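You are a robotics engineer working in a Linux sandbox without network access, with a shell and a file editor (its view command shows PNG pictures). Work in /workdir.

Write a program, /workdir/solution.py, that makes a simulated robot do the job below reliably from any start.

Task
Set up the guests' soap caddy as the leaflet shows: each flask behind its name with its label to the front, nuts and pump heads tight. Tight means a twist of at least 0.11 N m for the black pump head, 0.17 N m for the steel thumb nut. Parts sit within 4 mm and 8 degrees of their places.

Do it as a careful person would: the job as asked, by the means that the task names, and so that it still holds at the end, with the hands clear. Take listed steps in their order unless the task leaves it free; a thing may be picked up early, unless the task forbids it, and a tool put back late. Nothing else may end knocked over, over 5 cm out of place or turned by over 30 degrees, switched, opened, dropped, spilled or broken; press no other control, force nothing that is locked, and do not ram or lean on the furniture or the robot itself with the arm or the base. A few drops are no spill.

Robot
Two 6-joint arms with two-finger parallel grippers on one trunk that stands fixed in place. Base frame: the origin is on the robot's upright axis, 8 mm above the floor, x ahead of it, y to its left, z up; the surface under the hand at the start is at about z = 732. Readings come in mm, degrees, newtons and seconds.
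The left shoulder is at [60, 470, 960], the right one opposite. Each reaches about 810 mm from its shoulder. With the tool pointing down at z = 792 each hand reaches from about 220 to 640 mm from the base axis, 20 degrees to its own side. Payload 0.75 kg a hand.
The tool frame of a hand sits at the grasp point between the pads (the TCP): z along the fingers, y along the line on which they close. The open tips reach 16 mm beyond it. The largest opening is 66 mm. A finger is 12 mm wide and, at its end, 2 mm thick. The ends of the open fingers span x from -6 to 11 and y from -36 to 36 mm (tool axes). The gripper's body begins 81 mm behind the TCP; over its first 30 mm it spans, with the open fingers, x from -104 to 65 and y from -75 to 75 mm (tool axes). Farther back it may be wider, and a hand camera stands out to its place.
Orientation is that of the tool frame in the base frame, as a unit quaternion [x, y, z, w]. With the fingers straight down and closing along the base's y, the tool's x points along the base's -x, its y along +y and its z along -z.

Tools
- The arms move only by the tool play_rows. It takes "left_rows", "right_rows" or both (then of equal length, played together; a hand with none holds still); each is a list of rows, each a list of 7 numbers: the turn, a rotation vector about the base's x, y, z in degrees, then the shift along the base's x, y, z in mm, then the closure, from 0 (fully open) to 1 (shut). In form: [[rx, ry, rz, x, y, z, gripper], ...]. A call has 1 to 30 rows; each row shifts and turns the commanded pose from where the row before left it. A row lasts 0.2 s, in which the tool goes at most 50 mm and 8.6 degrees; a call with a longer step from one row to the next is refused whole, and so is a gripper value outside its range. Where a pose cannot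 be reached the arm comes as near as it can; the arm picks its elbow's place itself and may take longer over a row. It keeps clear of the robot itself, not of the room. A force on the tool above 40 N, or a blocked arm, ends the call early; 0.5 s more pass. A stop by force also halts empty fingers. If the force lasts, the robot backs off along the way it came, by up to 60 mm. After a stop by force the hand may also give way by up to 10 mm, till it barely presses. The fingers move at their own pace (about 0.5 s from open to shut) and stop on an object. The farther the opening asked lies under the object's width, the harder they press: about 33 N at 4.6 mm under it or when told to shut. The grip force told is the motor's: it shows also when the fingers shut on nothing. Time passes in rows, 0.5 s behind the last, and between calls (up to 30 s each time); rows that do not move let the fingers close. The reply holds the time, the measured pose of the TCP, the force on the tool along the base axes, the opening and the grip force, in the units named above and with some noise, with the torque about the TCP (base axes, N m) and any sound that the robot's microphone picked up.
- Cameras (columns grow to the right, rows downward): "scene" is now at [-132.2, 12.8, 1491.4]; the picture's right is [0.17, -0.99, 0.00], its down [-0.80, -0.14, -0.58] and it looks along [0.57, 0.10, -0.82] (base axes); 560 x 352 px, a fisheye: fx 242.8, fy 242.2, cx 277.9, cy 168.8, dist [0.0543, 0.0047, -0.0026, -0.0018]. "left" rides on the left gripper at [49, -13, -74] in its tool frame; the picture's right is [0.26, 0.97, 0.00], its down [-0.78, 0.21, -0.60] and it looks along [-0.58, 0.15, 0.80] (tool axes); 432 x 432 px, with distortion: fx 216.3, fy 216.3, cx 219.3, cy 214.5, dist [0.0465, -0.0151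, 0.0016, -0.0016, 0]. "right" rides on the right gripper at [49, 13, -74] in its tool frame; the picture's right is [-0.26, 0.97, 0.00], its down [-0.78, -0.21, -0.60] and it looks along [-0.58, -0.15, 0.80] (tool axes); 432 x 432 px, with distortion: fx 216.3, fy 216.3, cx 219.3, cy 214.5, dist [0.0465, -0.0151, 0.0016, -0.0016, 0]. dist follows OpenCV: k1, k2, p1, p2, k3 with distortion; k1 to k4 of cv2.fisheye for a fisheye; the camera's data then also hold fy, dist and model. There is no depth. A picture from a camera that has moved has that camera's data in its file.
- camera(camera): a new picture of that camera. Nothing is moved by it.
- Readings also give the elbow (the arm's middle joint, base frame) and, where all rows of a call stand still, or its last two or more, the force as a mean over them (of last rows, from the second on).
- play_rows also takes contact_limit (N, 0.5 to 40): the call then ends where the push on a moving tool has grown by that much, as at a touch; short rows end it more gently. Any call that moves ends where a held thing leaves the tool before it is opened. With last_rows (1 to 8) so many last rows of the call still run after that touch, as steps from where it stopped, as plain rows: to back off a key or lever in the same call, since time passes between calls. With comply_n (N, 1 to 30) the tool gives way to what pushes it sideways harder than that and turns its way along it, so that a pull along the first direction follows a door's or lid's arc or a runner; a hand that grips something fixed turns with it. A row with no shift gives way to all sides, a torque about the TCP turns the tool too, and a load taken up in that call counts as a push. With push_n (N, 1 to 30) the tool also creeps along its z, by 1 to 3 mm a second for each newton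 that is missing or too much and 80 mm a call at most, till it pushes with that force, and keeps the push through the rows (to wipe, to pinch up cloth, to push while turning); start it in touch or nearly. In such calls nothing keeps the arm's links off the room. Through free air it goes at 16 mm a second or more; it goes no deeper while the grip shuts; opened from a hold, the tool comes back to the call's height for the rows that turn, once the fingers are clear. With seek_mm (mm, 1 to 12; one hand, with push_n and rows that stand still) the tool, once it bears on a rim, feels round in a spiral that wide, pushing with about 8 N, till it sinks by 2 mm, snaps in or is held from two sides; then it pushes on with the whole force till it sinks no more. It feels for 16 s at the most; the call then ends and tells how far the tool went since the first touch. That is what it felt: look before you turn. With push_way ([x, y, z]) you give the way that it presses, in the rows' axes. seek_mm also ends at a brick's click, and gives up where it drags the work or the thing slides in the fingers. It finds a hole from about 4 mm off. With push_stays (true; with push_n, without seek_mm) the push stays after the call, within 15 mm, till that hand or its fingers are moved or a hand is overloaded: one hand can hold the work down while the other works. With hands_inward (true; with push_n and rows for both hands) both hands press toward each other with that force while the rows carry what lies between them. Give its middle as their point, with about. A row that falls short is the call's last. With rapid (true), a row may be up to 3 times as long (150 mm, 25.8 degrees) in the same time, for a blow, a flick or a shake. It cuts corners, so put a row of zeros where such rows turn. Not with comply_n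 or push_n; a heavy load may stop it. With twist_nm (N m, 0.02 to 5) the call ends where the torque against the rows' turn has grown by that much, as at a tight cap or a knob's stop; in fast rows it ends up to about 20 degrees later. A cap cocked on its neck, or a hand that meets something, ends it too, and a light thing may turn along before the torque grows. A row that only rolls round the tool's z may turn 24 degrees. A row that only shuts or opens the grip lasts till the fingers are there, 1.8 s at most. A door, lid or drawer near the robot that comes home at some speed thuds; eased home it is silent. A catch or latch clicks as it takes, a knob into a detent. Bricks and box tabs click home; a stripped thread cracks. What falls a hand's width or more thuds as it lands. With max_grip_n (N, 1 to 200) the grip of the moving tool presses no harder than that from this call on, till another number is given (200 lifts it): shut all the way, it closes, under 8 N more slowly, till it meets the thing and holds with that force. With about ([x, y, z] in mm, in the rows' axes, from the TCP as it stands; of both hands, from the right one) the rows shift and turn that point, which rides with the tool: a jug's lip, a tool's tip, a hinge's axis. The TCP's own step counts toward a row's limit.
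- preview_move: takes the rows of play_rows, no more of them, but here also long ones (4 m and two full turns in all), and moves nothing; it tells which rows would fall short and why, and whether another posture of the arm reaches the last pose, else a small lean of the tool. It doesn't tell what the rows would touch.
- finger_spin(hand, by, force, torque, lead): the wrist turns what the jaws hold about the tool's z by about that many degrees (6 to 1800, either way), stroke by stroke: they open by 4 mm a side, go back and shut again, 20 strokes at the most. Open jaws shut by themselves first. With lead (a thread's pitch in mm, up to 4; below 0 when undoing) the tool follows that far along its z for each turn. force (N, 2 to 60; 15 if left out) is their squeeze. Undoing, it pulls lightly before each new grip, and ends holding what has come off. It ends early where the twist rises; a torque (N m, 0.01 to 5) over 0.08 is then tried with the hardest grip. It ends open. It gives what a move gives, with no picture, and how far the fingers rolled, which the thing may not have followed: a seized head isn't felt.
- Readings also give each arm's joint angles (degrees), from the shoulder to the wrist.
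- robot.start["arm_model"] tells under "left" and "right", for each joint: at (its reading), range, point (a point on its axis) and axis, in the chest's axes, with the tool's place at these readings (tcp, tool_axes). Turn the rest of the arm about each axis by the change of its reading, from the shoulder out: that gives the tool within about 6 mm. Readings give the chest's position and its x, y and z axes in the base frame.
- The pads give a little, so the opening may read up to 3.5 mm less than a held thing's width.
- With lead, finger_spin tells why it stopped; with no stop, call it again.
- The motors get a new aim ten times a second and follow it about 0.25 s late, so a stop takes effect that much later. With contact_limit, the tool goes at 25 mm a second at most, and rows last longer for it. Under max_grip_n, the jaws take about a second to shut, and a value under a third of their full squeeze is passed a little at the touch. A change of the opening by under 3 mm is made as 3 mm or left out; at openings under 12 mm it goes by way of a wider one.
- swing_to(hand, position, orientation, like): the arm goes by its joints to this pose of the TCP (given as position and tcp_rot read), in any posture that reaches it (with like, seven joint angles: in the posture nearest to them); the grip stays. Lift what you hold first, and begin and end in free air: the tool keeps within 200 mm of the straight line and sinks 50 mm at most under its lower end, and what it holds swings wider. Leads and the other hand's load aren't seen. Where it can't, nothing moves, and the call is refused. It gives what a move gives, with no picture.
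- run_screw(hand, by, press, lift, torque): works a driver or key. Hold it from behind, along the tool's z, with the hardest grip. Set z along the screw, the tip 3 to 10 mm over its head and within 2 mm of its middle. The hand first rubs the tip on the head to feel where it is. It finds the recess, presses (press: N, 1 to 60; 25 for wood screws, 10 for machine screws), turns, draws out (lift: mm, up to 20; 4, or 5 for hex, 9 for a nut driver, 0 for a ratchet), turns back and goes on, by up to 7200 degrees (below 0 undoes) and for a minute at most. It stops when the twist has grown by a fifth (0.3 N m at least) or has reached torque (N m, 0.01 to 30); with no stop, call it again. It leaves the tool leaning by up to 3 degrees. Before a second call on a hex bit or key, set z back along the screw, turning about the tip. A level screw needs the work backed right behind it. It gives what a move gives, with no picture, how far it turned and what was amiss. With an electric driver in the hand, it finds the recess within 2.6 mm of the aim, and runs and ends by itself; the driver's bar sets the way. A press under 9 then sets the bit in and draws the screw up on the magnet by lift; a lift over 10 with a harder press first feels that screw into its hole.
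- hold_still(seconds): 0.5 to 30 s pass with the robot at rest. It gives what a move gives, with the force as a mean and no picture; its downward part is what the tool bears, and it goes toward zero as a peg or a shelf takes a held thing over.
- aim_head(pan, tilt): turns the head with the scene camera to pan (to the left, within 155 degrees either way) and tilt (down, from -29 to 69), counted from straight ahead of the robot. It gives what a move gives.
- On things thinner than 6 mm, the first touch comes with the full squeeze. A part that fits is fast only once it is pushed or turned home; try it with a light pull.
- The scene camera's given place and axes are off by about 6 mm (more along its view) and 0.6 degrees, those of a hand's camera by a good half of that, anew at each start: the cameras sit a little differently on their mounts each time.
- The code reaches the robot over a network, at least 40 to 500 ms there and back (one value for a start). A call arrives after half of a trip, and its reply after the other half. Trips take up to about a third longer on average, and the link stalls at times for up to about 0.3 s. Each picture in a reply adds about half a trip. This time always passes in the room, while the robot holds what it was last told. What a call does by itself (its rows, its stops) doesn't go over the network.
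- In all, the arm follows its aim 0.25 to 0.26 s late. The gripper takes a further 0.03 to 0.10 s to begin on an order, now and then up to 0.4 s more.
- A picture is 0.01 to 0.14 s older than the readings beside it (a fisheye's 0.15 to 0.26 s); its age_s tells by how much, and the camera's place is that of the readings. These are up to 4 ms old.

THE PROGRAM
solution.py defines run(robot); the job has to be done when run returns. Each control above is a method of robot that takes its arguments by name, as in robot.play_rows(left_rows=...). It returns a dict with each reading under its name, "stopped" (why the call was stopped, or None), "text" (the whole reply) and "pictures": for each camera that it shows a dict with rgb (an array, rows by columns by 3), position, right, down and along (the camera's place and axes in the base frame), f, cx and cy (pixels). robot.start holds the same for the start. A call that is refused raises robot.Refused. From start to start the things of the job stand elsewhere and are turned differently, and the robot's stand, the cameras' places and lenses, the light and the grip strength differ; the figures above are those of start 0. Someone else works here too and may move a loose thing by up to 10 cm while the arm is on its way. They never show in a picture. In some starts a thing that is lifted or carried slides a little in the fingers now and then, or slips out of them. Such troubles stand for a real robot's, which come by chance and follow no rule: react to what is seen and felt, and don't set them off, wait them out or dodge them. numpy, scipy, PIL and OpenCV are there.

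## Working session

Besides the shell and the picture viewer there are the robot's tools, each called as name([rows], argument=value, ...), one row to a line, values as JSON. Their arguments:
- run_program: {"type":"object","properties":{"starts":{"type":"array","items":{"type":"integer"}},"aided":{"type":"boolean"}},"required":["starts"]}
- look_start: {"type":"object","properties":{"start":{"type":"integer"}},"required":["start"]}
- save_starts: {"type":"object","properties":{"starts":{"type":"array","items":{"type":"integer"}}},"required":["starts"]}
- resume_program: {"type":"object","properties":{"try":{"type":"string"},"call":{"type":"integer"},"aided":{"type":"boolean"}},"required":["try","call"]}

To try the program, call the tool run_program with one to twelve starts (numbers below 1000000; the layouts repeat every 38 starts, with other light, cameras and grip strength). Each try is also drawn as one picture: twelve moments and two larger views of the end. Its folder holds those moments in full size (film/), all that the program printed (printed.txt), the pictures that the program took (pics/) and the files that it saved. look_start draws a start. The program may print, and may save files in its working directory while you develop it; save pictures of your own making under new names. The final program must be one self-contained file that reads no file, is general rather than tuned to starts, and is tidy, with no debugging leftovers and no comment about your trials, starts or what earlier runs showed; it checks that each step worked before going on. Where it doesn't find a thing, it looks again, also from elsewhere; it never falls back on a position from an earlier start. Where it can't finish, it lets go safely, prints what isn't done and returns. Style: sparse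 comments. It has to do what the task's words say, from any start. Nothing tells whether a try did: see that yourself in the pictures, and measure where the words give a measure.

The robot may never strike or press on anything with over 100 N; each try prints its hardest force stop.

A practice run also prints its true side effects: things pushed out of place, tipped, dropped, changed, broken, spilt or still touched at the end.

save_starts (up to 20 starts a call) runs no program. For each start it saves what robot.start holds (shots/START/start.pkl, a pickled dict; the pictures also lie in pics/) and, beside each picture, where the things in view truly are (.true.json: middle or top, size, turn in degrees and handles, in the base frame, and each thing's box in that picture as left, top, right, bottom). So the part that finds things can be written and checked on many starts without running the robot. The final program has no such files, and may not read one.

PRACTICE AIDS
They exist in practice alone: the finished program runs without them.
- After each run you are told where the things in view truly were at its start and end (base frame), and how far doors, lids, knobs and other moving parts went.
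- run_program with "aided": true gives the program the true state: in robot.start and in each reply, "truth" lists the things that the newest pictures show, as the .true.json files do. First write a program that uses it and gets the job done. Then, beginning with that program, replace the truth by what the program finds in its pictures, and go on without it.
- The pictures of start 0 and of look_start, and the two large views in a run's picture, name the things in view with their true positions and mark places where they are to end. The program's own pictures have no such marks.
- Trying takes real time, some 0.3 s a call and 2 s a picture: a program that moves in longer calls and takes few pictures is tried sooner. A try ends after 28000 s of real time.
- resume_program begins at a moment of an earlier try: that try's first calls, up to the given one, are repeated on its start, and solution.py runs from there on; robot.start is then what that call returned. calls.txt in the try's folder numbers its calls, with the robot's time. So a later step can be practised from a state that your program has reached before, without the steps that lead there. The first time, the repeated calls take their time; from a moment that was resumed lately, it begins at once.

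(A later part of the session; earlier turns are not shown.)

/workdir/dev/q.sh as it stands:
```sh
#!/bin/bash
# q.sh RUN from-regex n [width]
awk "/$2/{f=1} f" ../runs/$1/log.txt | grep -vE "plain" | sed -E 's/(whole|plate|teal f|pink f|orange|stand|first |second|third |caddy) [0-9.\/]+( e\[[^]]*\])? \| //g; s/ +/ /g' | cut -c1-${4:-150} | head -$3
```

run_program(starts=[426,428,429,430,431,432,433,434,435,436,437,438], aided=true)

```text
start 426: the program ran to its end; ended at 2087 s after 1095 calls; force stops 0; side effects: none; picture: runs/065_start426/film.png
truly, at the start (base frame, mm): black bottle caddy middle [463.0, -64.0, 821.0], turned -89.0 degrees; steel drip dish middle [354.0, 239.0, 755.0], turned -123.0 degrees; teal shampoo flask middle [512.0, 251.0, 819.0], turned -114.0 degrees; pink conditioner flask middle [496.0, 338.0, 819.0], turned -100.0 degrees; orange shower gel flask middle [513.0, 149.0, 819.0], turned 6.0 degrees; silver lock plate middle [298.0, -32.0, 765.0], turned -76.0 degrees; steel thumb nut middle [232.0, -202.0, 756.0], turned -34.0 degrees; steel thumb nut middle [340.0, -297.0, 756.0], turned -64.0 degrees; black pump head middle [447.0, -323.0, 837.0], turned -103.0 degrees; black pump head middle [434.0, -383.0, 837.0], turned -103.0 degrees; black pump head middle [420.0, -444.0, 837.0], turned -103.0 degrees; grey plate rest middle [298.0, -32.0, 755.0], turned -76.0 degrees; grey drying stand middle [440.0, -385.0, 805.0], turned -103.0 degrees
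truly, at the end (base frame, mm): black bottle caddy middle [467.0, -67.0, 821.0], turned -93.0 degrees; steel drip dish middle [437.0, -66.0, 765.0], turned 87.0 degrees; teal shampoo flask middle [495.0, -6.0, 829.0], turned -95.0 degrees; pink conditioner flask middle [492.0, -68.0, 829.0], turned -96.0 degrees; orange shower gel flask middle [488.0, -130.0, 829.0], turned -96.0 degrees; silver lock plate middle [491.0, -69.0, 882.0], turned 87.0 degrees; black pump head middle [488.0, -6.0, 861.0], turned -96.0 degrees; black pump head middle [485.0, -68.0, 861.0], turned -95.0 degrees; black pump head middle [481.0, -130.0, 861.0], turned -94.0 degrees; grey drying stand middle [440.0, -385.0, 805.0], turned -103.0 degrees
1088 The caddy is set up.
pecks 12 moves 10 cpu 96 di te pi or lo nu nu pu pu pu

start 428: the program ran to its end; ended at 1308 s after 686 calls; force stops 0; side effects: none; picture: runs/065_start428/film.png
truly, at the start (base frame, mm): black bottle caddy middle [418.0, 50.0, 820.0], turned -105.0 degrees; steel drip dish middle [578.0, 331.0, 754.0], turned -98.0 degrees; teal shampoo flask middle [372.0, 405.0, 818.0], turned -122.0 degrees; pink conditioner flask middle [519.0, 516.0, 818.0], turned 127.0 degrees; orange shower gel flask middle [566.0, 141.0, 818.0], turned 69.0 degrees; silver lock plate middle [252.0, 69.0, 764.0], turned -103.0 degrees; steel thumb nut middle [347.0, -139.0, 755.0], turned -110.0 degrees; steel thumb nut middle [335.0, -267.0, 755.0], turned -71.0 degrees; black pump head middle [487.0, -174.0, 836.0], turned -104.0 degrees; black pump head middle [472.0, -235.0, 836.0], turned -104.0 degrees; black pump head middle [457.0, -295.0, 836.0], turned -104.0 degrees; grey drying stand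 middle [479.0, -236.0, 804.0], turned -104.0 degrees; grey plate rest middle [252.0, 69.0, 754.0], turned -103.0 degrees; notebook middle [731.0, -314.0, 754.0], turned -11.0 degrees
truly, at the end (base frame, mm): black bottle caddy middle [424.0, 51.0, 820.0], turned -108.0 degrees; steel drip dish middle [395.0, 59.0, 764.0], turned 72.0 degrees; teal shampoo flask middle [467.0, 102.0, 828.0], turned -108.0 degrees; pink conditioner flask middle [448.0, 42.0, 828.0], turned -108.0 degrees; orange shower gel flask middle [429.0, -17.0, 828.0], turned -108.0 degrees; silver lock plate middle [449.0, 43.0, 881.0], turned -108.0 degrees; black pump head middle [487.0, -174.0, 836.0], turned -104.0 degrees; black pump head middle [472.0, -235.0, 836.0], turned -104.0 degrees; black pump head middle [457.0, -295.0, 836.0], turned -104.0 degrees; grey drying stand middle [479.0, -236.0, 804.0], turned -104.0 degrees
493 !! [528] None ['heard: thud']
493 right thumb nut: the grip missed the first nut
560 right thumb nut: the nut or its place is not to be seen
660 right thumb nut: the first nut is not where it was
660 Not done: right thumb nut, P teal flask, P pink flask, P orange flask
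pecks 8 moves 9 cpu 119 di te pi or lo nu pu[132.5 111.2 -24. ]/4 pu[195.2 115.8 -24. ]/4 pu[256.9 120.1 -24. ]/4

start 429: the program ran to its end; ended at 4071 s after 2169 calls; force stops 2, the hardest at 40 N; side effects: none; picture: runs/065_start429/film.png
truly, at the start (base frame, mm): black bottle caddy middle [457.0, 102.0, 804.0], turned -65.0 degrees; steel drip dish middle [234.0, 435.0, 738.0], turned -61.0 degrees; teal shampoo flask middle [456.0, 365.0, 802.0], turned 16.0 degrees; pink conditioner flask middle [356.0, 396.0, 802.0], turned -13.0 degrees; orange shower gel flask middle [395.0, 294.0, 802.0], turned 2.0 degrees; silver lock plate middle [252.0, 153.0, 748.0], turned -101.0 degrees; steel thumb nut middle [383.0, -77.0, 739.0], turned 22.0 degrees; steel thumb nut middle [309.0, -112.0, 739.0], turned -121.0 degrees; black pump head middle [480.0, -107.0, 820.0], turned -81.0 degrees; black pump head middle [490.0, -168.0, 820.0], turned -81.0 degrees; black pump head middle [500.0, -230.0, 820.0], turned -81.0 degrees; grey drying stand middle [497.0, -167.0, 788.0], turned -81.0 degrees; grey plate rest middle [252.0, 153.0, 738.0], turned -101.0 degrees; soap caddy leaflet middle [641.0, 391.0, 863.0], turned -85.0 degrees
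truly, at the end (base frame, mm): black bottle caddy middle [456.0, 101.0, 804.0], turned -70.0 degrees; steel drip dish middle [427.0, 90.0, 748.0], turned 110.0 degrees; teal shampoo flask middle [458.0, 168.0, 812.0], turned -72.0 degrees; pink conditioner flask middle [479.0, 110.0, 812.0], turned -72.0 degrees; orange shower gel flask middle [501.0, 52.0, 812.0], turned -72.0 degrees; silver lock plate middle [478.0, 111.0, 865.0], turned -70.0 degrees; steel thumb nut middle [518.0, 4.0, 876.0], turned -81.0 degrees; black pump head middle [452.0, 165.0, 844.0], turned -69.0 degrees; black pump head middle [473.0, 107.0, 844.0], turned -71.0 degrees; black pump head middle [494.0, 51.0, 844.0], turned -85.0 degrees; grey plate rest middle [252.0, 153.0, 738.0], turned -101.0 degrees
32 !! [40] stopped in row 3 (left hand): the force on the tool passed its limit at 40 N (the 
32 drip dish: stopped in row 3 (left hand): the force on the tool passed its limit at 40 N (t
469 !! [774] stopped in row 1 (left hand): the held thing left the tool; the commanded pose is
469 right thumb nut: stopped in row 1 (left hand): the held thing left the tool; the commanded
774 !! [775] stopped in row 1 (left hand): the held thing left the tool; the commanded pose is
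1457 P pink flask: the nozzle of the second pump has swung round
1887 P orange flask: the tube of the first pump does not enter the neck
2161 The caddy is set up.
pecks 11 moves 14 cpu 169 di te pi or lo nu pu pu pu[-2.   0.4  0. ]/-15

start 430: the program ran to its end; ended at 2416 s after 1173 calls; force stops 0; side effects: none; picture: runs/065_start430/film.png
truly, at the start (base frame, mm): black bottle caddy middle [481.0, -55.0, 818.0], turned -87.0 degrees; steel drip dish middle [353.0, 164.0, 752.0], turned 14.0 degrees; teal shampoo flask middle [443.0, 256.0, 816.0], turned -71.0 degrees; pink conditioner flask middle [419.0, 353.0, 816.0], turned 83.0 degrees; orange shower gel flask middle [490.0, 171.0, 816.0], turned -85.0 degrees; silver lock plate middle [296.0, -131.0, 762.0], turned -70.0 degrees; steel thumb nut middle [459.0, -258.0, 753.0], turned -80.0 degrees; steel thumb nut middle [398.0, -349.0, 753.0], turned -68.0 degrees; black pump head middle [548.0, -266.0, 834.0], turned -92.0 degrees; black pump head middle [546.0, -328.0, 834.0], turned -92.0 degrees; black pump head middle [545.0, -390.0, 834.0], turned -92.0 degrees; grey plate rest middle [296.0, -131.0, 752.0], turned -70.0 degrees; grey drying stand middle [554.0, -328.0, 802.0], turned -92.0 degrees
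truly, at the end (base frame, mm): black bottle caddy middle [481.0, -55.0, 818.0], turned -87.0 degrees; steel drip dish middle [451.0, -56.0, 762.0], turned 93.0 degrees; teal shampoo flask middle [502.0, 8.0, 826.0], turned -89.0 degrees; pink conditioner flask middle [506.0, -54.0, 826.0], turned -88.0 degrees; orange shower gel flask middle [510.0, -116.0, 826.0], turned -88.0 degrees; silver lock plate middle [505.0, -53.0, 879.0], turned 93.0 degrees; black pump head middle [495.0, 8.0, 858.0], turned -89.0 degrees; black pump head middle [499.0, -54.0, 858.0], turned -87.0 degrees; black pump head middle [503.0, -116.0, 858.0], turned -84.0 degrees; grey drying stand middle [554.0, -329.0, 802.0], turned -91.0 degrees; grey plate rest middle [296.0, -131.0, 752.0], turned -70.0 degrees
1167 The caddy is set up.
pecks 14 moves 12 cpu 104 di te pi or lo nu nu pu pu pu

start 431: the program ran to its end; ended at 2536 s after 1176 calls; force stops 0; side effects: none; picture: runs/065_start431/film.png
truly, at the start (base frame, mm): black bottle caddy middle [449.0, 23.0, 814.0], turned -78.0 degrees; steel drip dish middle [306.0, 312.0, 748.0], turned 53.0 degrees; teal shampoo flask middle [546.0, 317.0, 812.0], turned -84.0 degrees; pink conditioner flask middle [428.0, 353.0, 812.0], turned -107.0 degrees; orange shower gel flask middle [538.0, 239.0, 812.0], turned -109.0 degrees; silver lock plate middle [267.0, 36.0, 758.0], turned -89.0 degrees; steel thumb nut middle [437.0, -285.0, 749.0], turned 7.0 degrees; steel thumb nut middle [347.0, -267.0, 749.0], turned -62.0 degrees; black pump head middle [583.0, -211.0, 830.0], turned -115.0 degrees; black pump head middle [557.0, -267.0, 830.0], turned -115.0 degrees; black pump head middle [530.0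, -323.0, 830.0], turned -115.0 degrees; grey plate rest middle [267.0, 36.0, 748.0], turned -89.0 degrees; grey drying stand middle [563.0, -270.0, 798.0], turned -115.0 degrees
truly, at the end (base frame, mm): black bottle caddy middle [448.0, 24.0, 814.0], turned -78.0 degrees; steel drip dish middle [419.0, 17.0, 758.0], turned -78.0 degrees; teal shampoo flask middle [461.0, 89.0, 822.0], turned -79.0 degrees; pink conditioner flask middle [472.0, 28.0, 822.0], turned -80.0 degrees; orange shower gel flask middle [485.0, -32.0, 822.0], turned -80.0 degrees; silver lock plate middle [472.0, 30.0, 875.0], turned 102.0 degrees; steel thumb nut middle [450.0, 138.0, 886.0], turned -88.0 degrees; black pump head middle [454.0, 87.0, 854.0], turned -73.0 degrees; black pump head middle [465.0, 27.0, 854.0], turned -76.0 degrees; black pump head middle [478.0, -34.0, 854.0], turned -76.0 degrees
307 !! [319] stopped in row 9 (right hand): the held thing left the tool; the commanded pose i
307 left thumb nut: the first nut did not come along
1168 The caddy is set up.
pecks 12 moves 11 cpu 115 di te pi or lo nu nu pu[1.6 0.7 0. ]/5 pu pu

start 432: the program ran to its end; ended at 2242 s after 1153 calls; force stops 0; side effects: none; picture: runs/065_start432/film.png
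truly, at the start (base frame, mm): black bottle caddy middle [460.0, 52.0, 806.0], turned -90.0 degrees; steel drip dish middle [347.0, 418.0, 740.0], turned -82.0 degrees; teal shampoo flask middle [453.0, 357.0, 804.0], turned -128.0 degrees; pink conditioner flask middle [481.0, 457.0, 804.0], turned 37.0 degrees; orange shower gel flask middle [536.0, 279.0, 804.0], turned -69.0 degrees; silver lock plate middle [306.0, 151.0, 750.0], turned -78.0 degrees; steel thumb nut middle [355.0, -88.0, 740.0], turned -80.0 degrees; steel thumb nut middle [384.0, -241.0, 740.0], turned -113.0 degrees; black pump head middle [577.0, -166.0, 822.0], turned -102.0 degrees; black pump head middle [564.0, -227.0, 822.0], turned -102.0 degrees; black pump head middle [550.0, -287.0, 822.0], turned -102.0 degrees; grey plate rest middle [306.0, 151.0, 740.0], turned -78.0 degrees; grey drying stand middle [571.0, -228.0, 790.0], turned -102.0 degrees; soap caddy leaflet middle [690.0, 220.0, 865.0], turned -88.0 degrees
truly, at the end (base frame, mm): black bottle caddy middle [463.0, 52.0, 806.0], turned -92.0 degrees; steel drip dish middle [433.0, 52.0, 750.0], turned -92.0 degrees; teal shampoo flask middle [490.0, 113.0, 814.0], turned -94.0 degrees; pink conditioner flask middle [488.0, 52.0, 814.0], turned -94.0 degrees; orange shower gel flask middle [486.0, -10.0, 814.0], turned -93.0 degrees; silver lock plate middle [489.0, 51.0, 867.0], turned 88.0 degrees; black pump head middle [483.0, 114.0, 846.0], turned -93.0 degrees; black pump head middle [481.0, 52.0, 846.0], turned -90.0 degrees; black pump head middle [479.0, -10.0, 846.0], turned -89.0 degrees; grey plate rest middle [306.0, 151.0, 740.0], turned -78.0 degrees
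1147 The caddy is set up.
pecks 11 moves 11 cpu 107 di te pi or lo nu nu pu pu pu

start 433: the program ran to its end; ended at 2854 s after 1312 calls; force stops 0; side effects: none; picture: runs/065_start433/film.png
truly, at the start (base frame, mm): black bottle caddy middle [496.0, 20.0, 823.0], turned -70.0 degrees; steel drip dish middle [466.0, 383.0, 757.0], turned 168.0 degrees; teal shampoo flask middle [615.0, 292.0, 821.0], turned -101.0 degrees; pink conditioner flask middle [537.0, 494.0, 821.0], turned -164.0 degrees; orange shower gel flask middle [427.0, 250.0, 821.0], turned -64.0 degrees; silver lock plate middle [342.0, -21.0, 767.0], turned -81.0 degrees; steel thumb nut middle [462.0, -168.0, 757.0], turned 24.0 degrees; steel thumb nut middle [482.0, -215.0, 757.0], turned -12.0 degrees; black pump head middle [568.0, -254.0, 839.0], turned -47.0 degrees; black pump head middle [610.0, -299.0, 839.0], turned -47.0 degrees; black pump head middle [643.0, -356.0, 773.0], turned -172.0 degrees; grey plate rest middle [342.0, -21.0, 757.0], turned -81.0 degrees
truly, at the end (base frame, mm): black bottle caddy middle [495.0, 19.0, 823.0], turned -72.0 degrees; steel drip dish middle [467.0, 9.0, 767.0], turned 108.0 degrees; teal shampoo flask middle [499.0, 86.0, 831.0], turned -74.0 degrees; pink conditioner flask middle [518.0, 27.0, 831.0], turned -73.0 degrees; orange shower gel flask middle [538.0, -32.0, 831.0], turned -73.0 degrees; silver lock plate middle [517.0, 28.0, 884.0], turned -72.0 degrees; black pump head middle [492.0, 84.0, 863.0], turned -71.0 degrees; black pump head middle [511.0, 25.0, 863.0], turned -69.0 degrees; black pump head middle [531.0, -34.0, 863.0], turned -73.0 degrees
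1025 P orange flask: the nozzle of the third pump has swung round
1304 The caddy is set up.
pecks 13 moves 11 cpu 132 di te pi or lo nu pu pu pu

start 434: the program ran to its end; ended at 2097 s after 1147 calls; force stops 0; side effects: none; picture: runs/065_start434/film.png
truly, at the start (base frame, mm): black bottle caddy middle [452.0, 13.0, 814.0], turned -87.0 degrees; steel drip dish middle [334.0, 401.0, 748.0], turned 129.0 degrees; teal shampoo flask middle [499.0, 326.0, 812.0], turned -98.0 degrees; pink conditioner flask middle [483.0, 426.0, 812.0], turned -92.0 degrees; orange shower gel flask middle [571.0, 107.0, 812.0], turned 81.0 degrees; silver lock plate middle [315.0, 47.0, 758.0], turned -87.0 degrees; steel thumb nut middle [299.0, -164.0, 749.0], turned -5.0 degrees; steel thumb nut middle [447.0, -300.0, 749.0], turned -142.0 degrees; black pump head middle [587.0, -154.0, 830.0], turned -89.0 degrees; black pump head middle [589.0, -216.0, 830.0], turned -89.0 degrees; black pump head middle [590.0, -278.0, 830.0], turned -89.0 degrees; grey plate rest middle [315.0, 47.0, 748.0], turned -87.0 degrees; grey drying stand middle [596.0, -216.0, 798.0], turned -89.0 degrees
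truly, at the end (base frame, mm): black bottle caddy middle [454.0, 13.0, 814.0], turned -88.0 degrees; steel drip dish middle [425.0, 11.0, 758.0], turned -88.0 degrees; teal shampoo flask middle [477.0, 76.0, 822.0], turned -90.0 degrees; pink conditioner flask middle [479.0, 14.0, 822.0], turned -90.0 degrees; orange shower gel flask middle [482.0, -48.0, 822.0], turned -90.0 degrees; silver lock plate middle [479.0, 15.0, 875.0], turned 93.0 degrees; black pump head middle [470.0, 75.0, 854.0], turned -82.0 degrees; black pump head middle [472.0, 14.0, 854.0], turned -88.0 degrees; black pump head middle [474.0, -48.0, 854.0], turned -85.0 degrees
32 drip dish: the caddy is not where it was
1141 The caddy is set up.
pecks 16 moves 13 cpu 106 di te pi or lo nu nu pu[ 0.6 -0.1  0. ]/6 pu pu

start 435: the program ran to its end; ended at 2065 s after 1028 calls; force stops 0; side effects: none; picture: runs/065_start435/film.png
truly, at the start (base frame, mm): black bottle caddy middle [370.0, -61.0, 819.0], turned -84.0 degrees; steel drip dish middle [293.0, 333.0, 753.0], turned 66.0 degrees; teal shampoo flask middle [396.0, 265.0, 817.0], turned -105.0 degrees; pink conditioner flask middle [454.0, 357.0, 817.0], turned 134.0 degrees; orange shower gel flask middle [476.0, 154.0, 817.0], turned -72.0 degrees; silver lock plate middle [224.0, -126.0, 763.0], turned -92.0 degrees; steel thumb nut middle [407.0, -250.0, 754.0], turned 24.0 degrees; black pump head middle [503.0, -247.0, 835.0], turned -94.0 degrees; black pump head middle [498.0, -309.0, 835.0], turned -94.0 degrees; black pump head middle [465.0, -376.0, 773.0], turned 114.0 degrees; grey drying stand middle [505.0, -310.0, 803.0], turned -94.0 degrees; grey plate rest middle [224.0, -126.0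, 753.0], turned -92.0 degrees; soap caddy leaflet middle [639.0, 240.0, 879.0], turned -98.0 degrees; notebook middle [703.0, -400.0, 753.0], turned -9.0 degrees
truly, at the end (base frame, mm): black bottle caddy middle [373.0, -61.0, 819.0], turned -84.0 degrees; steel drip dish middle [342.0, -65.0, 763.0], turned 96.0 degrees; teal shampoo flask middle [391.0, 3.0, 827.0], turned -86.0 degrees; pink conditioner flask middle [397.0, -59.0, 827.0], turned -85.0 degrees; orange shower gel flask middle [404.0, -120.0, 827.0], turned -86.0 degrees; silver lock plate middle [398.0, -59.0, 880.0], turned 96.0 degrees; steel thumb nut middle [386.0, 53.0, 891.0], turned 17.0 degrees; steel thumb nut middle [409.0, -170.0, 891.0], turned -178.0 degrees; black pump head middle [384.0, 2.0, 859.0], turned -83.0 degrees; black pump head middle [390.0, -59.0, 859.0], turned -83.0 degrees; black pump head middle [397.0, -120.0, 859.0], turned -93.0 degrees; grey drying stand middle [504.0, -310.0, 803.0], turned -94.0 degrees
1019 The caddy is set up.
pecks 16 moves 12 cpu 130 di te pi or lo nu nu pu pu pu[-0.8 -0.5  0. ]/-9

start 436: the program ran to its end; ended at 2529 s after 1313 calls; force stops 0; side effects: none; picture: runs/065_start436/film.png
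truly, at the start (base frame, mm): black bottle caddy middle [509.0, 11.0, 806.0], turned -81.0 degrees; steel drip dish middle [477.0, 425.0, 740.0], turned -103.0 degrees; teal shampoo flask middle [534.0, 330.0, 804.0], turned -128.0 degrees; pink conditioner flask middle [560.0, 438.0, 804.0], turned 145.0 degrees; orange shower gel flask middle [584.0, 181.0, 804.0], turned -97.0 degrees; silver lock plate middle [324.0, -25.0, 750.0], turned -122.0 degrees; steel thumb nut middle [461.0, -225.0, 741.0], turned -151.0 degrees; steel thumb nut middle [302.0, -230.0, 741.0], turned -91.0 degrees; black pump head middle [635.0, -236.0, 822.0], turned -106.0 degrees; black pump head middle [617.0, -295.0, 822.0], turned -106.0 degrees; black pump head middle [599.0, -355.0, 822.0], turned -106.0 degrees; grey plate rest middle [324.0, -25.0, 740.0], turned -122.0 degrees; grey drying stand middle [624.0, -297.0, 790.0], turned -106.0 degrees
truly, at the end (base frame, mm): black bottle caddy middle [509.0, 9.0, 806.0], turned -83.0 degrees; steel drip dish middle [479.0, 5.0, 750.0], turned -83.0 degrees; teal shampoo flask middle [526.0, 74.0, 814.0], turned -85.0 degrees; pink conditioner flask middle [534.0, 12.0, 814.0], turned -84.0 degrees; orange shower gel flask middle [541.0, -49.0, 814.0], turned -85.0 degrees; silver lock plate middle [533.0, 12.0, 867.0], turned -83.0 degrees; black pump head middle [519.0, 73.0, 846.0], turned -79.0 degrees; black pump head middle [527.0, 12.0, 846.0], turned -85.0 degrees; black pump head middle [534.0, -50.0, 846.0], turned -83.0 degrees
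160 !! [213] stopped in row 6 (left hand): the held thing left the tool; the commanded pose is
160 pink flask: stopped in row 6 (left hand): the held thing left the tool; the commanded pose
1305 The caddy is set up.
pecks 17 moves 14 cpu 117 di te pi or lo nu nu pu pu pu

start 437: the program ran to its end; ended at 3084 s after 1362 calls; force stops 0; side effects: none; picture: runs/065_start437/film.png
truly, at the start (base frame, mm): black bottle caddy middle [486.0, -56.0, 803.0], turned -108.0 degrees; steel drip dish middle [386.0, 318.0, 737.0], turned 47.0 degrees; teal shampoo flask middle [500.0, 287.0, 801.0], turned -143.0 degrees; pink conditioner flask middle [621.0, 280.0, 801.0], turned -104.0 degrees; orange shower gel flask middle [618.0, 118.0, 801.0], turned 41.0 degrees; silver lock plate middle [322.0, -14.0, 747.0], turned -101.0 degrees; steel thumb nut middle [338.0, -211.0, 738.0], turned -129.0 degrees; steel thumb nut middle [301.0, -349.0, 738.0], turned -67.0 degrees; black pump head middle [423.0, -268.0, 819.0], turned -102.0 degrees; black pump head middle [410.0, -329.0, 819.0], turned -102.0 degrees; black pump head middle [397.0, -389.0, 819.0], turned -102.0 degrees; grey plate rest middle [322.0, -14.0, 737.0], turned -101.0 degrees; grey drying stand middle [417.0, -330.0, 787.0], turned -102.0 degrees
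truly, at the end (base frame, mm): black bottle caddy middle [486.0, -60.0, 803.0], turned -113.0 degrees; steel drip dish middle [459.0, -47.0, 747.0], turned -113.0 degrees; teal shampoo flask middle [534.0, -13.0, 811.0], turned -115.0 degrees; pink conditioner flask middle [509.0, -70.0, 811.0], turned -114.0 degrees; orange shower gel flask middle [485.0, -126.0, 811.0], turned -114.0 degrees; silver lock plate middle [510.0, -70.0, 864.0], turned -113.0 degrees; steel thumb nut middle [465.0, -173.0, 875.0], turned 171.0 degrees; black pump head middle [527.0, -10.0, 843.0], turned -109.0 degrees; black pump head middle [502.0, -67.0, 843.0], turned -112.0 degrees; black pump head middle [478.0, -124.0, 843.0], turned -111.0 degrees; grey drying stand middle [417.0, -330.0, 787.0], turned -102.0 degrees
32 drip dish: the dish does not sit right
235 !! [247] stopped in row 7 (left hand): the held thing left the tool; the commanded pose is
235 pink flask: the pink flask did not come along
1356 The caddy is set up.
pecks 22 moves 14 cpu 128 di te pi or lo nu nu pu pu pu

start 438: the program ran to its end; ended at 2014 s after 1079 calls; force stops 0; side effects: none; picture: runs/065_start438/film.png
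truly, at the start (base frame, mm): black bottle caddy middle [481.0, 133.0, 818.0], turned -93.0 degrees; steel drip dish middle [592.0, 395.0, 752.0], turned -56.0 degrees; teal shampoo flask middle [358.0, 304.0, 816.0], turned -54.0 degrees; pink conditioner flask middle [481.0, 461.0, 816.0], turned -8.0 degrees; orange shower gel flask middle [458.0, 323.0, 816.0], turned 115.0 degrees; silver lock plate middle [312.0, 97.0, 762.0], turned -76.0 degrees; steel thumb nut middle [402.0, -111.0, 752.0], turned -134.0 degrees; steel thumb nut middle [405.0, -196.0, 752.0], turned -116.0 degrees; black pump head middle [553.0, -62.0, 834.0], turned -93.0 degrees; black pump head middle [551.0, -124.0, 834.0], turned -93.0 degrees; black pump head middle [548.0, -186.0, 834.0], turned -93.0 degrees; grey plate rest middle [312.0, 97.0, 752.0], turned -76.0 degrees; grey drying stand middle [558.0, -124.0, 802.0], turned -93.0 degrees
truly, at the end (base frame, mm): black bottle caddy middle [476.0, 132.0, 818.0], turned -94.0 degrees; steel drip dish middle [445.0, 133.0, 762.0], turned 87.0 degrees; teal shampoo flask middle [505.0, 192.0, 826.0], turned -95.0 degrees; pink conditioner flask middle [501.0, 130.0, 826.0], turned -96.0 degrees; orange shower gel flask middle [497.0, 69.0, 826.0], turned -95.0 degrees; silver lock plate middle [501.0, 130.0, 879.0], turned 86.0 degrees; steel thumb nut middle [493.0, 19.0, 889.0], turned 173.0 degrees; black pump head middle [498.0, 193.0, 858.0], turned -96.0 degrees; black pump head middle [494.0, 132.0, 858.0], turned -101.0 degrees; black pump head middle [490.0, 70.0, 858.0], turned -96.0 degrees
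1071 The caddy is set up.
pecks 12 moves 12 cpu 101 di te pi or lo nu pu pu[-1.3 -0.3  0. ]/-7 pu
```

```bash
cd /workdir; ls; ls runs | tail -15; wc -l src/*.py; cd dev; ./q.sh 065_start428 'CHECKPOINT.*493' 80 220
```

```text
dev
pics
runs
shots
solution.py
src
src_052
src_054
src_057
src_065
src_old1
src_old2
src_old3
src_old4
src_old5
start0
064_start425
064_start426
064_start427
065_start426
065_start428
065_start429
065_start430
065_start431
065_start432
065_start433
065_start434
065_start435
065_start436
065_start437
065_start438
   143 src/10_geometry.py
   103 src/20_solids.py
   114 src/25_parts.py
   195 src/30_pictures.py
   149 src/40_world.py
   112 src/45_room.py
   275 src/47_plans.py
   118 src/48_search.py
   325 src/50_arms.py
   177 src/60_finder.py
   298 src/70_skills.py
   203 src/80_job.py
  2212 total
** CHECKPOINT 493 t 932.2 cpu 78 done left thumb nut
== [493] first nut right lean 0 w23 to caddy cost 0.0 [112. 25.2 143. ] 0 True
#112 [497] right first 0.40/360/0.8 e[71.8 3.8 -2.2 -3.2]
#113 [499] right first 0.43/368/0.6 e[72.1 3.8 -2.3 -3.2]
#114 [501] right first 0.44/436/0.6 e[72.1 3.7 -2.6 -3.1]
#115 [506] right first 0.71/296/1.6 e[71.9 4.1 -3. -3.7]
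#116 [510] right first 0.74/294/1.4 e[72.8 4.3 -1.9 -1.6]
#117 [511] left first 0.45/128/1.6 e[72.8 4.4 -2.4 -1.9]
#118 [514] right first 0.72/294/0.6 e[72.2 4.1 -2.4 -0.9]
#119 [515] left first 0.35/129/0.6 e[72.3 4.1 -2.5 -0.8]
#120 [517] right first 0.67/297/0.7 e[72.2 4.4 -1.9 -0.9]
#121 [518] left first 0.48/128/1.5 e[72.3 7. -6.9 -6.1]
 step [ 0.1 -0.1 1.8 -5.8]
 step [-0. 0. 0.1 -4.7]
 step [ 0.1 -0.1 -0.3 0.2]
 [521] lowered first nut [-0. -0.4 -0.1 -0.3 -0. -0.2] [-4.1, -5.9, 0.8] 22.8
#122 [523] right first 0.70/334/4.7 e[72.3 4.9 -2.2 -1.7]
#123 [524] left first 0.58/130/1.2 e[72.3 6.9 -7.2 -6. ]
 [524] down first nut [ 0.9 -0.7 0.1 0. -0. -0.3] [7.0, 8.5, 2.9] 22.8
 [526] stroke first nut r0 w22.8 52/52 sum 52 Tz 0.00 g23 y[125] F [ 6. 7. -1.] pad [-3.8 0.8 20.3]
!! [528] play_rows None ['heard: thud']
#124 [530] right plate 0.68/292/1.1 e[-179.7 5. -3.1 -3.2]
Setback at the right thumb nut: the grip missed the first nut
** CHECKPOINT 532 t 999.0 cpu 80 recover
 choose first nut caddy [-0.09] False
 choose first nut table [0.08, 0.06, -0.16, -0.13, -0.09, 0.02, -0.05, 0.02, -0.06, -0.1, 0.07, -0.14, -0.2, -0.19, -0.14, -0.19, -0.22, -0.14, -0.15, -0.17, -0.01, -0.15, -0.17, -0.11, -0.12, -0.19, -0.19, -0.14, -0.09,
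** CHECKPOINT 560 t 1046.6 cpu 89 recovered
Setback at the right thumb nut: the nut or its place is not to be seen
** CHECKPOINT 560 t 1046.6 cpu 89 recover
 choose first nut caddy [-0.06] False
 choose first nut table [0.14, 0.11, -0.07, -0.05, 0.06, 0.04, 0.04, -0.13, -0.02, -0.07, -0.04, -0.16, -0.11, -0.11, -0.06, -0.12, -0.12, -0.09, -0.07, -0.12, 0.02, 0.03, -0.14, -0.09, -0.0, -0.07, -0.09, -0.03, -0.07, 
** CHECKPOINT 585 t 1095.1 cpu 96 recovered
Setback at the right thumb nut: the nut or its place is not to be seen
** CHECKPOINT 585 t 1095.1 cpu 96 recover
 choose first nut caddy [-0.03] False
 choose first nut table [-0.05, -0.12, -0.13, -0.11, -0.04, -0.14, -0.11, -0.08, -0.08, -0.13, 0.1, 0.09, -0.07, -0.07, -0.03, 0.02, 0.0, -0.13, -0.02, -0.1, 0.1, 0.08] False
** CHECKPOINT 610 t 1143.5 cpu 102 recovered
Setback at the right thumb nut: the nut or its place is not to be seen
** CHECKPOINT 610 t 1143.5 cpu 102 recover
 choose first nut caddy [-0.01] False
 choose first nut table [0.07, 0.11, -0.14, -0.13, -0.09, -0.03, -0.01, 0.02, -0.09, -0.1, 0.01, -0.14, -0.15, -0.1, -0.14, -0.16, -0.17, -0.11, -0.14, -0.12, 0.05, -0.02, -0.07, -0.02, 0.0, -0.1, -0.07, 0.03, 0.1, -0.03
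** CHECKPOINT 635 t 1187.8 cpu 109 recovered
Setback at the right thumb nut: the nut or its place is not to be seen
** CHECKPOINT 635 t 1187.8 cpu 109 recover
 choose first nut caddy [-0.07] False
 choose first nut table [0.16, 0.13, -0.03, -0.05, 0.02, 0.04, 0.04, -0.11, -0.03, -0.06, -0.04, -0.15, -0.12, -0.11, -0.08, -0.13, -0.11, -0.09, -0.08, -0.12, 0.16, 0.13] True [ 469.9 -148.5 740.6] 
** CHECKPOINT 660 t 1234.0 cpu 115 recovered
#180 [663] right stand 0.64/587/3.5 e[179.8 3.9 -3.4 -6.3]
#181 [667] left stand 0.54/499/1.4 e[179.7 3.9 -3.1 -6.2]
#182 [670] left stand 0.70/352/1.3 e[179.7 4.1 -2.9 -6.2]
#183 [674] right stand 0.78/249/2.1 e[179.7 4.2 -3.1 -6.1]
 choose first nut caddy [-0.09] False
 choose first nut table [0.14, 0.01, -0.07, -0.03, -0.03, 0.0, -0.02, -0.0, -0.02, -0.0, 0.01, 0.04, -0.12, -0.01, -0.07, -0.06, -0.09, -0.11, 0.01, -0.02, 0.16] True [269. 143.6 740.9] e[ 162.7 -212. -6.4 -143.1]
== [674] first nut left lean 30 w23 to caddy cost 3.7 [112. 25.2 143. ] -90 True
#184 [679] left first 0.21/248/1.1 e[ 162.7 -212. -6.4 -143.1]
Setback at the right thumb nut: the first nut is not where it was
Not done: right thumb nut, pump head on the teal flask, pump head on the pink flask, pump head on the orange flask
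** CHECKPOINT 685 t 1308.0 cpu 119 end
```

```bash
cd /workdir; cat src/70_skills.py
```

```text
# ---------------------------------------------------------------- handling the parts

class Worker(Finder):
    def __init__(self, robot):
        super().__init__(robot)
        self.grips, self.turned, self.shunned = {}, {}, []

    def held(self, name):
        """The grip in which a part is held now, if any."""
        hand = self.world.parent.get(name)
        return self.grips[hand]._replace(tool=inverse(self.world.local[name])) if hand in HANDS else None

    def has_hold(self, hand):
        width = self.grips[hand].handling.width
        return max(width / 2, width - 4) < self.arms[hand].opening < width + 4

    def watch(self, hand, name, points):
        """Brings a free hand's camera to where it sees most of the points. Tells whether it could."""
        views = ranked(self.vantages(hand, points, name))
        if views:
            self.arms[hand].open_to(FULL_OPENING)
            self.travel(hand, views[0][2])
        return bool(views)

    def see(self, camera, name, *others):
        """Takes a picture and fits the thing. Tells whether it is where it was thought; None if it is out of view."""
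        world, before = self.world, self.world.local[name]
        marks = [k for k in dict.fromkeys(("plate" if self.turned else "caddy", "stand", *others)) if k in world.local]
        picture, matches = self.look(camera, [k for k in marks if k != name] + [name])
        if others and (matches["whole"].score - 0.25) * matches["whole"].length < -20:
            raise Setback("the caddy is not where it was")
        if name in FLASKS and norm(step_between(before, world.local[name])[:3]) > 60:
            raise Setback(f"the label of the {name} is on another side")
        if name in ASTRAY and world.parent[name] in ("table", "rest") and self.find_ends(picture, name, matches[name]):
            raise Setback(f"the {name} has been moved along its length")
        if name in PUMPS and world.parent[name] in FLASKS and self.find_nozzle(picture, name):
            raise Setback(f"the nozzle of the {name} has swung round")
        return fits(name, matches[name])

    def close_on(self, name, grip):
        arm = self.arms[grip.hand]
        arm.settle(self.world.pose(name) @ grip.tool, PAD, within=1, tries=5)
        self.grips[grip.hand] = grip
        if norm(arm.miss(self.world.pose(name) @ grip.tool, PAD)[3:]) > 8:
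            raise Setback(f"the hand does not get to the {name}")
        arm.open_to(0)
        if not self.has_hold(grip.hand):
            raise Setback(f"the grip missed the {name}")

    def grasp(self, name, grip, stages=(APPROACH - 10, 20, 0)):
        """Closes in on a part along the fingers, with a look before each stage."""
        world, arm = self.world, self.arms[grip.hand]
        arm.open_to(grip.handling.opening)
        self.travel(grip.hand, backed(world.pose(name) @ grip.tool, APPROACH))
        for distance in stages:
            world.loosen(name, (0, 0, 0.5, 1, 1, 0))
            if not self.see(grip.hand, name):
                raise Setback(f"the {name} is not where it was")
            arm.settle(backed(world.pose(name) @ grip.tool, distance), PAD, within=2, tries=3)
        if distance:
            arm.follow([backed(world.pose(name) @ grip.tool, distance * k / 3) for k in (2, 1, 0)], pace=10)
        self.close_on(name, grip)

    def withdraw(self, hand):
        """Opens the jaws and draws them back along the fingers, or upward where there is more room."""
        arm, opening, room = self.arms[hand], self.grips[hand].handling.opening, Room(self.world)
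        arm.open_to(opening)
        ways = [[self.world.within_reach(hand, away(arm.tool, APPROACH * k / 4), FULL_SPAN) for k in (1, 2, 3, 4)]
                for away in (backed, raised)]
        along, upward = (sum(room.crowding(bulk_for(opening), tool) for tool in way) for way in ways)
        if stopped := arm.follow(ways[int(upward + 1 < along)], pace=15):
            raise Setback(stopped)

    def take(self, name, hand, local):
        self.world.place(name, local, np.zeros(6), hand)
        self.world.loosen(name, vec(1.5, 2, 1.5, 1, 0.3, 1.5) * play_of(name))

    def pick(self, name, grip, aside):
        world, arm, holder = self.world, self.arms[grip.hand], self.world.parent[name]
        self.grasp(name, grip)
        self.handled.add(name)
        miss = apply(inverse(arm.tool) @ world.pose(name) @ grip.tool, PAD) - PAD
        self.take(name, grip.hand, shift(miss * vec(1, 0, 1)) @ inverse(grip.tool))
        start, lift = arm.tool, lift_from(holder, name)
        if holder in FLASKS or name in NUTS and holder == "caddy":
            self.swing(name, grip.hand, -3, -9, touching=True, pace=3)
        stopped = len(aside) > 1 and arm.follow([step @ start for step in aside], pace=6)
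        stopped = stopped or arm.follow([raised(aside[-1] @ start, lift * k / 6) for k in range(1, 7)], pace=12)
        if stopped or not self.see(grip.hand, name):
            raise Setback(f"the {name} did not come along")

    def carrying(self, name, holder, local, height=0.0):
        """The tool pose that has a held part at a height over a place, and the part's foot in the tool's frame."""
        grip = self.world.local[name]
        return raised(self.world.pose(holder) @ local @ inverse(grip), height), grip[:3, 3]

    def check_load(self, name, cameras, around=()):
        self.world.loosen(name, vec(0.2, 0.7, 0.2, 0.4, 0.05, 0.6) * play_of(name))
        seen = [self.see(camera, name, *around) for camera in cameras]
        if not self.has_hold(cameras[0]) or False in seen and True not in seen:
            raise Setback(f"the {name} is not in the hand as it was")

    def hover(self, name, holder, local, heights, cameras, around=()):
        """Brings a held part down over a place in stages, with looks in between."""
        arm = self.arms[cameras[0]]
        self.check_load(name, cameras, around)
        for height in heights:
            if Room(self.world, [name]).gaps(bulk_for(0), self.carrying(name, holder, local)[0])[:len(HAND)].min() < -1:
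                raise Setback(f"the {name} has slid too far in the fingers")
            above = -arm.miss(*self.carrying(name, holder, local))[5]
            if above > height + 30:
                arm.follow([self.carrying(name, holder, local, k)[0] for k in np.linspace(above, height, 7)[1:]], pace=15)
            arm.settle(*self.carrying(name, holder, local, np.clip(above, height - 5, height)), within=1.5)
            self.check_load(name, cameras, around)

    def put(self, name, hand, holder, local):
        world, arm, cameras = self.world, self.arms[hand], [hand]
        dipped = name == "dish" and holder == "caddy"
        start = local @ tipped(world.pose(holder) @ local, self.held(name), 0) if dipped else local
        self.travel(hand, self.carrying(name, holder, start, lift_from(holder, name))[0])
        if holder in ("table", "rest"):
            self.hover(name, holder, local, [14], cameras)
            arm.lower(*self.carrying(name, holder, local), entry=0, until=-4)
            self.trace("lowered", name, holder, local)
            height = -arm.miss(*self.carrying(name, holder, local))[5]
            if height > 8 + overhang(self.held(name)) * (name not in PUMPS):
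                raise Setback(f"something is under the {name}")
            world.local[name] = inverse(arm.tool) @ raised(world.pose(name), -height)
            return
        lift, entry = HANDLING[kind(name)][3:5]
        rim = apply(world.pose(holder) @ local, CORNERS[name][::2] * vec(0.7, 0.7, 0))
        if name not in PUMPS and self.watch(other(hand), name, np.r_[rim + UP * (entry + 4), rim + UP * (lift + 9)]):
            cameras.append(other(hand))
        around = [k for k in world.children("caddy") if k != "dish"] + ["caddy"]
        (self.nest if dipped else self.insert)(name, holder, local, cameras, around)

    def nest(self, name, holder, local, cameras, around):
        """Dips one corner of the dish into its recess and slides it home against the rim."""
        arm, seat = self.arms[cameras[0]], self.world.pose(holder) @ local
        start, *way = (local @ tipped(seat, self.held(name), offset) for offset in (-4.5, 0, 3.5))
        self.hover(name, holder, start, [20, 15], cameras, around)
        arm.lower(*self.carrying(name, holder, start), entry=6, until=-5)
        self.trace("lowered", name, holder, local)
        height = -arm.miss(*self.carrying(name, holder, start))[5]
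        for aim in way:
            arm.follow([self.carrying(name, holder, aim, height - 1)[0]], pace=6, touching=True)
            self.trace("down", name, holder, local)

    def insert(self, name, holder, local, cameras, around):
        """Lowers a part into a seat. Where it catches, it is lifted and tried again a little to one side."""
        world, arm = self.world, self.arms[cameras[0]]
        lift, entry, inside = HANDLING[kind(name)][3:]
        if name in PUMPS:
            self.hover(name, holder, local, [lift - 4], cameras, around)
            tip = apply(world.local[name], -TUBE * UP)
            if not arm.lower(self.carrying(name, holder, local)[0], tip, entry + TUBE, entry + TUBE - 12):
                raise Setback(f"the tube of the {name} does not enter the neck")
        self.hover(name, holder, local, [30 if name in PUMPS else entry + 13, entry + 9], cameras, around)
        stalls = [entry, entry]
        for k in (0, 1, 2, 3, 4, 0, 5, 6, 7, 8, 9, 0):
            aside = apply(spin(137.5 * k), (np.sqrt(k) * (2 if name in FLASKS else 1.1), 0, 0))
            aim = shift(aside) @ local @ spin(0.4 * wrap(k, 3))
            # A nut sinks so little that the heights at which it has caught have to tell where the stud's top is.
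            level = min(sorted(stalls)[-2] - entry, 3) * (name in NUTS)
            entered = arm.lower(*self.carrying(name, holder, aim), entry + level, inside + level)
            stalls.append(-arm.miss(*self.carrying(name, holder, aim))[5])
            self.trace("lowered", name, holder, local)
            world.loosen("caddy", (0, 0, 0.4, 1, 1, 0))
            if entered and name == "plate":
                return self.shake_down(name, holder, aim)
            if entered:
                arm.seat(*self.carrying(name, holder, aim))
                self.check_load(name, cameras, around)
                self.trace("down", name, holder, local)
                if np.all(np.abs(step_between(local, world.pose(name, holder))[3:]) < (9, 9, 5)):
                    return
            arm.follow([self.carrying(name, holder, aim, entry + 13)[0]], pace=6)
            self.check_load(name, cameras, around)
            planner = Planner(world, name, self.held(name))
            if not planner.direct([Move(0, None, holder, local, True)], planner.first).grip:
                raise Setback(f"the {name} has slid too far in the fingers")
        raise Setback(f"the {name} does not go into its place")

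    def shake_down(self, name, holder, local):
        """Lets the plate slide the rest of the way, and nudges it to both sides in case an end has stayed on its stud."""
        arm = self.arms[self.world.parent[name]]
        arm.open_to(HANDLING[name].width + 5)
        for y in (4.5, -4.5, 6, -6, 0):
            arm.trim(*self.carrying(name, holder, local @ shift(0, y, 0)), pace=4)

    def leave_on(self, holder, name):
        self.world.attach(name, holder)
        self.world.loosen(name, (1, 1, 1.5, 1.5, 1.5, 1.5))
        if holder != "table":
            self.world.loosen(holder, vec(0, 0, 0.3, 0.7, 0.7, 0) * (3 if name == "dish" else 1))

    def let_go(self, name, holder):
        hand = self.world.parent[name]
        self.arms[hand].relax()
        self.leave_on(holder, name)
        self.withdraw(hand)

    def bring(self, name, seats):
        """Sets a part into one of its seats, changing grips on the way if need be, and keeps hold of it."""
        for _ in range(4):
            planner = Planner(self.world, name, self.held(name), self.shunned)
            move = planner.best(seats)
            if not move.grip:
                raise Setback(f"no grip takes the {name} to its place")
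            self.planned(name, move)
            self.shunned.append(move.grip[:3])
            self.park(other(move.grip.hand))
            if not self.held(name):
                self.pick(name, move.grip, planner.direct(planner.exits, [(0, move.grip)]).aside)
            self.put(name, move.grip.hand, move.holder, move.local)
            self.shunned.pop()
            if move.final:
                return
            self.let_go(name, move.holder)
            self.see(move.grip.hand, name)
        raise Setback(f"the {name} does not get to its place")

    def swing(self, name, hand, angle, sink=0.0, **options):
        """Turns a hand clockwise about a part's axis. Gives how far it went and why it stopped."""
        arm, axis = self.arms[hand], self.world.pose(name)[:3, 3]
        start = arm.tool
        path = [shift(axis - UP * sink * share) @ spin(-angle * share) @ shift(-axis) @ start
                for share in np.linspace(0, 1, int(abs(angle) / 7.6) + 2)[1:]]
        path = itertools.takewhile(lambda tool: self.world.joints_at(hand, tool)[2] > JOINT_LOW[2] - 8, path)
        stopped = arm.follow(list(path) or [start], **options)
        return wrap(yaw_of(start @ inverse(arm.tool)) - angle / 2) + angle / 2, stopped

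    def stroke(self, name, task, hand, angle, firmly=False):
        """Turns a gripped part along its thread. Tells whether it was felt to resist."""
        world, arm, thread = self.world, self.arms[hand], THREADS[kind(name)]
        turned, stopped = self.swing(name, hand, angle, thread.pitch * angle / 360, touching=True,
                                     pace=5 if firmly else 30, twist_nm=thread.firm if firmly else thread.snug)
        twist = arm.twist
        if firmly and name in NUTS and not stopped:
            # The pads slip on a snug nut; a quick roll of the wrist draws it up further than a slow one.
            stopped = arm.play([np.r_[23 * world.reading[hand][:3, 2], 0, 0, 0]], rapid=True)
            turned, twist = turned + 23, (twist + arm.twist) / 2
        self.turned[task.title] += turned
        self.stroked(name, task, hand, angle, firmly, turned, stopped, twist)
        sunk = thread.pitch * min(self.turned[task.title], thread.angle) / 360
        yaw = yaw_of(world.local[name]) - turned * (name in PUMPS) * (0.5 if firmly else 1)
        doubt = (0.2, 0.2, 0.1 if name in NUTS else 7 if stopped or firmly else 3, 0.5, 0.5, 0.4)
        world.place(name, task.local @ shift(0, 0, -sunk) @ spin(yaw), doubt, task.holder)
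        if name in PUMPS:
            world.loosen(task.holder, (0.1, 0.1, 0.5, 0.3, 0.3, 0))
        world.loosen("caddy", (0, 0, 0.2, 0.5, 0.5, 0))
        if stopped and "torque" not in stopped:
            raise Setback(stopped)
        return bool(stopped) or (twist > 0.105 and name in NUTS if firmly else twist > 0.17 + 0.04 * (name in PUMPS))

    def screw(self, name, task, grip=None):
        """Runs a part down its thread and tightens it. It may be in a grip already."""
        thread, resists, proofs = THREADS[kind(name)], False, 0
        if grip:
            self.stroke(name, task, grip.hand, max(best_stroke(self.world, name, [(0, grip)], 100)[1], 25))
        for count in range(110):
            left = thread.angle - self.turned[task.title]
            firmly = resists or left < 10
            grip, angle = self.grip_anew(name, grip, 40 if firmly else left, look=firmly or count % 2 == 0)
            resists = self.stroke(name, task, grip.hand, min(angle, 14) if firmly else angle, firmly)
            proofs = proofs + 1 if firmly and resists else max(proofs - 1, 0)
            if proofs == (4 if name in NUTS else 2):
                return self.withdraw(grip.hand)
            if left < (-100 if name in NUTS else -35) and not proofs:
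                self.turned[task.title] = thread.angle - 60
        raise Setback(f"the {name} does not get tight")

    def grip_anew(self, name, before, wanted, look):
        """Takes the best grip for the next stroke, a little higher than for carrying. Gives it and how far it can turn."""
        options = [(cost + 0.7 * bool(before and before.hand != grip.hand), grip._replace(tool=raised(grip.tool, 1.5)))
                   for cost, grip in ways_to_hold(name) if 0 <= grip.lean < 55]
        grip, angle = best_stroke(self.world, name, options, wanted)
        if angle < 10:
            raise Setback(f"no grip turns the {name}")
        if name in NUTS and before and before[:3] == grip[:3]:
            self.turn_back(name, grip, look)
        else:
            if before:
                self.withdraw(before.hand)
            self.park(other(grip.hand))
            self.grasp(name, grip, [APPROACH])
        return grip, angle

    def turn_back(self, name, grip, look):
        """Opens the jaws and takes them round a nut to where their stroke starts."""
        world, arm = self.world, self.arms[grip.hand]
        arm.open_to(grip.handling.opening)
        rolled = arm.joints[5] - world.joints_at(grip.hand, world.pose(name) @ grip.tool)[5]
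        gone = wrap(yaw_of(world.pose(name) @ grip.tool @ inverse(arm.tool)) - rolled) + rolled
        arm.follow([world.pose(name) @ spin(-k) @ grip.tool for k in np.linspace(gone, 0, int(abs(gone) / 7.6) + 2)[1:]])
        if look and self.see(grip.hand, "plate", name) is False:
            raise Setback("the plate is not where it was")
        self.close_on(name, grip)
```

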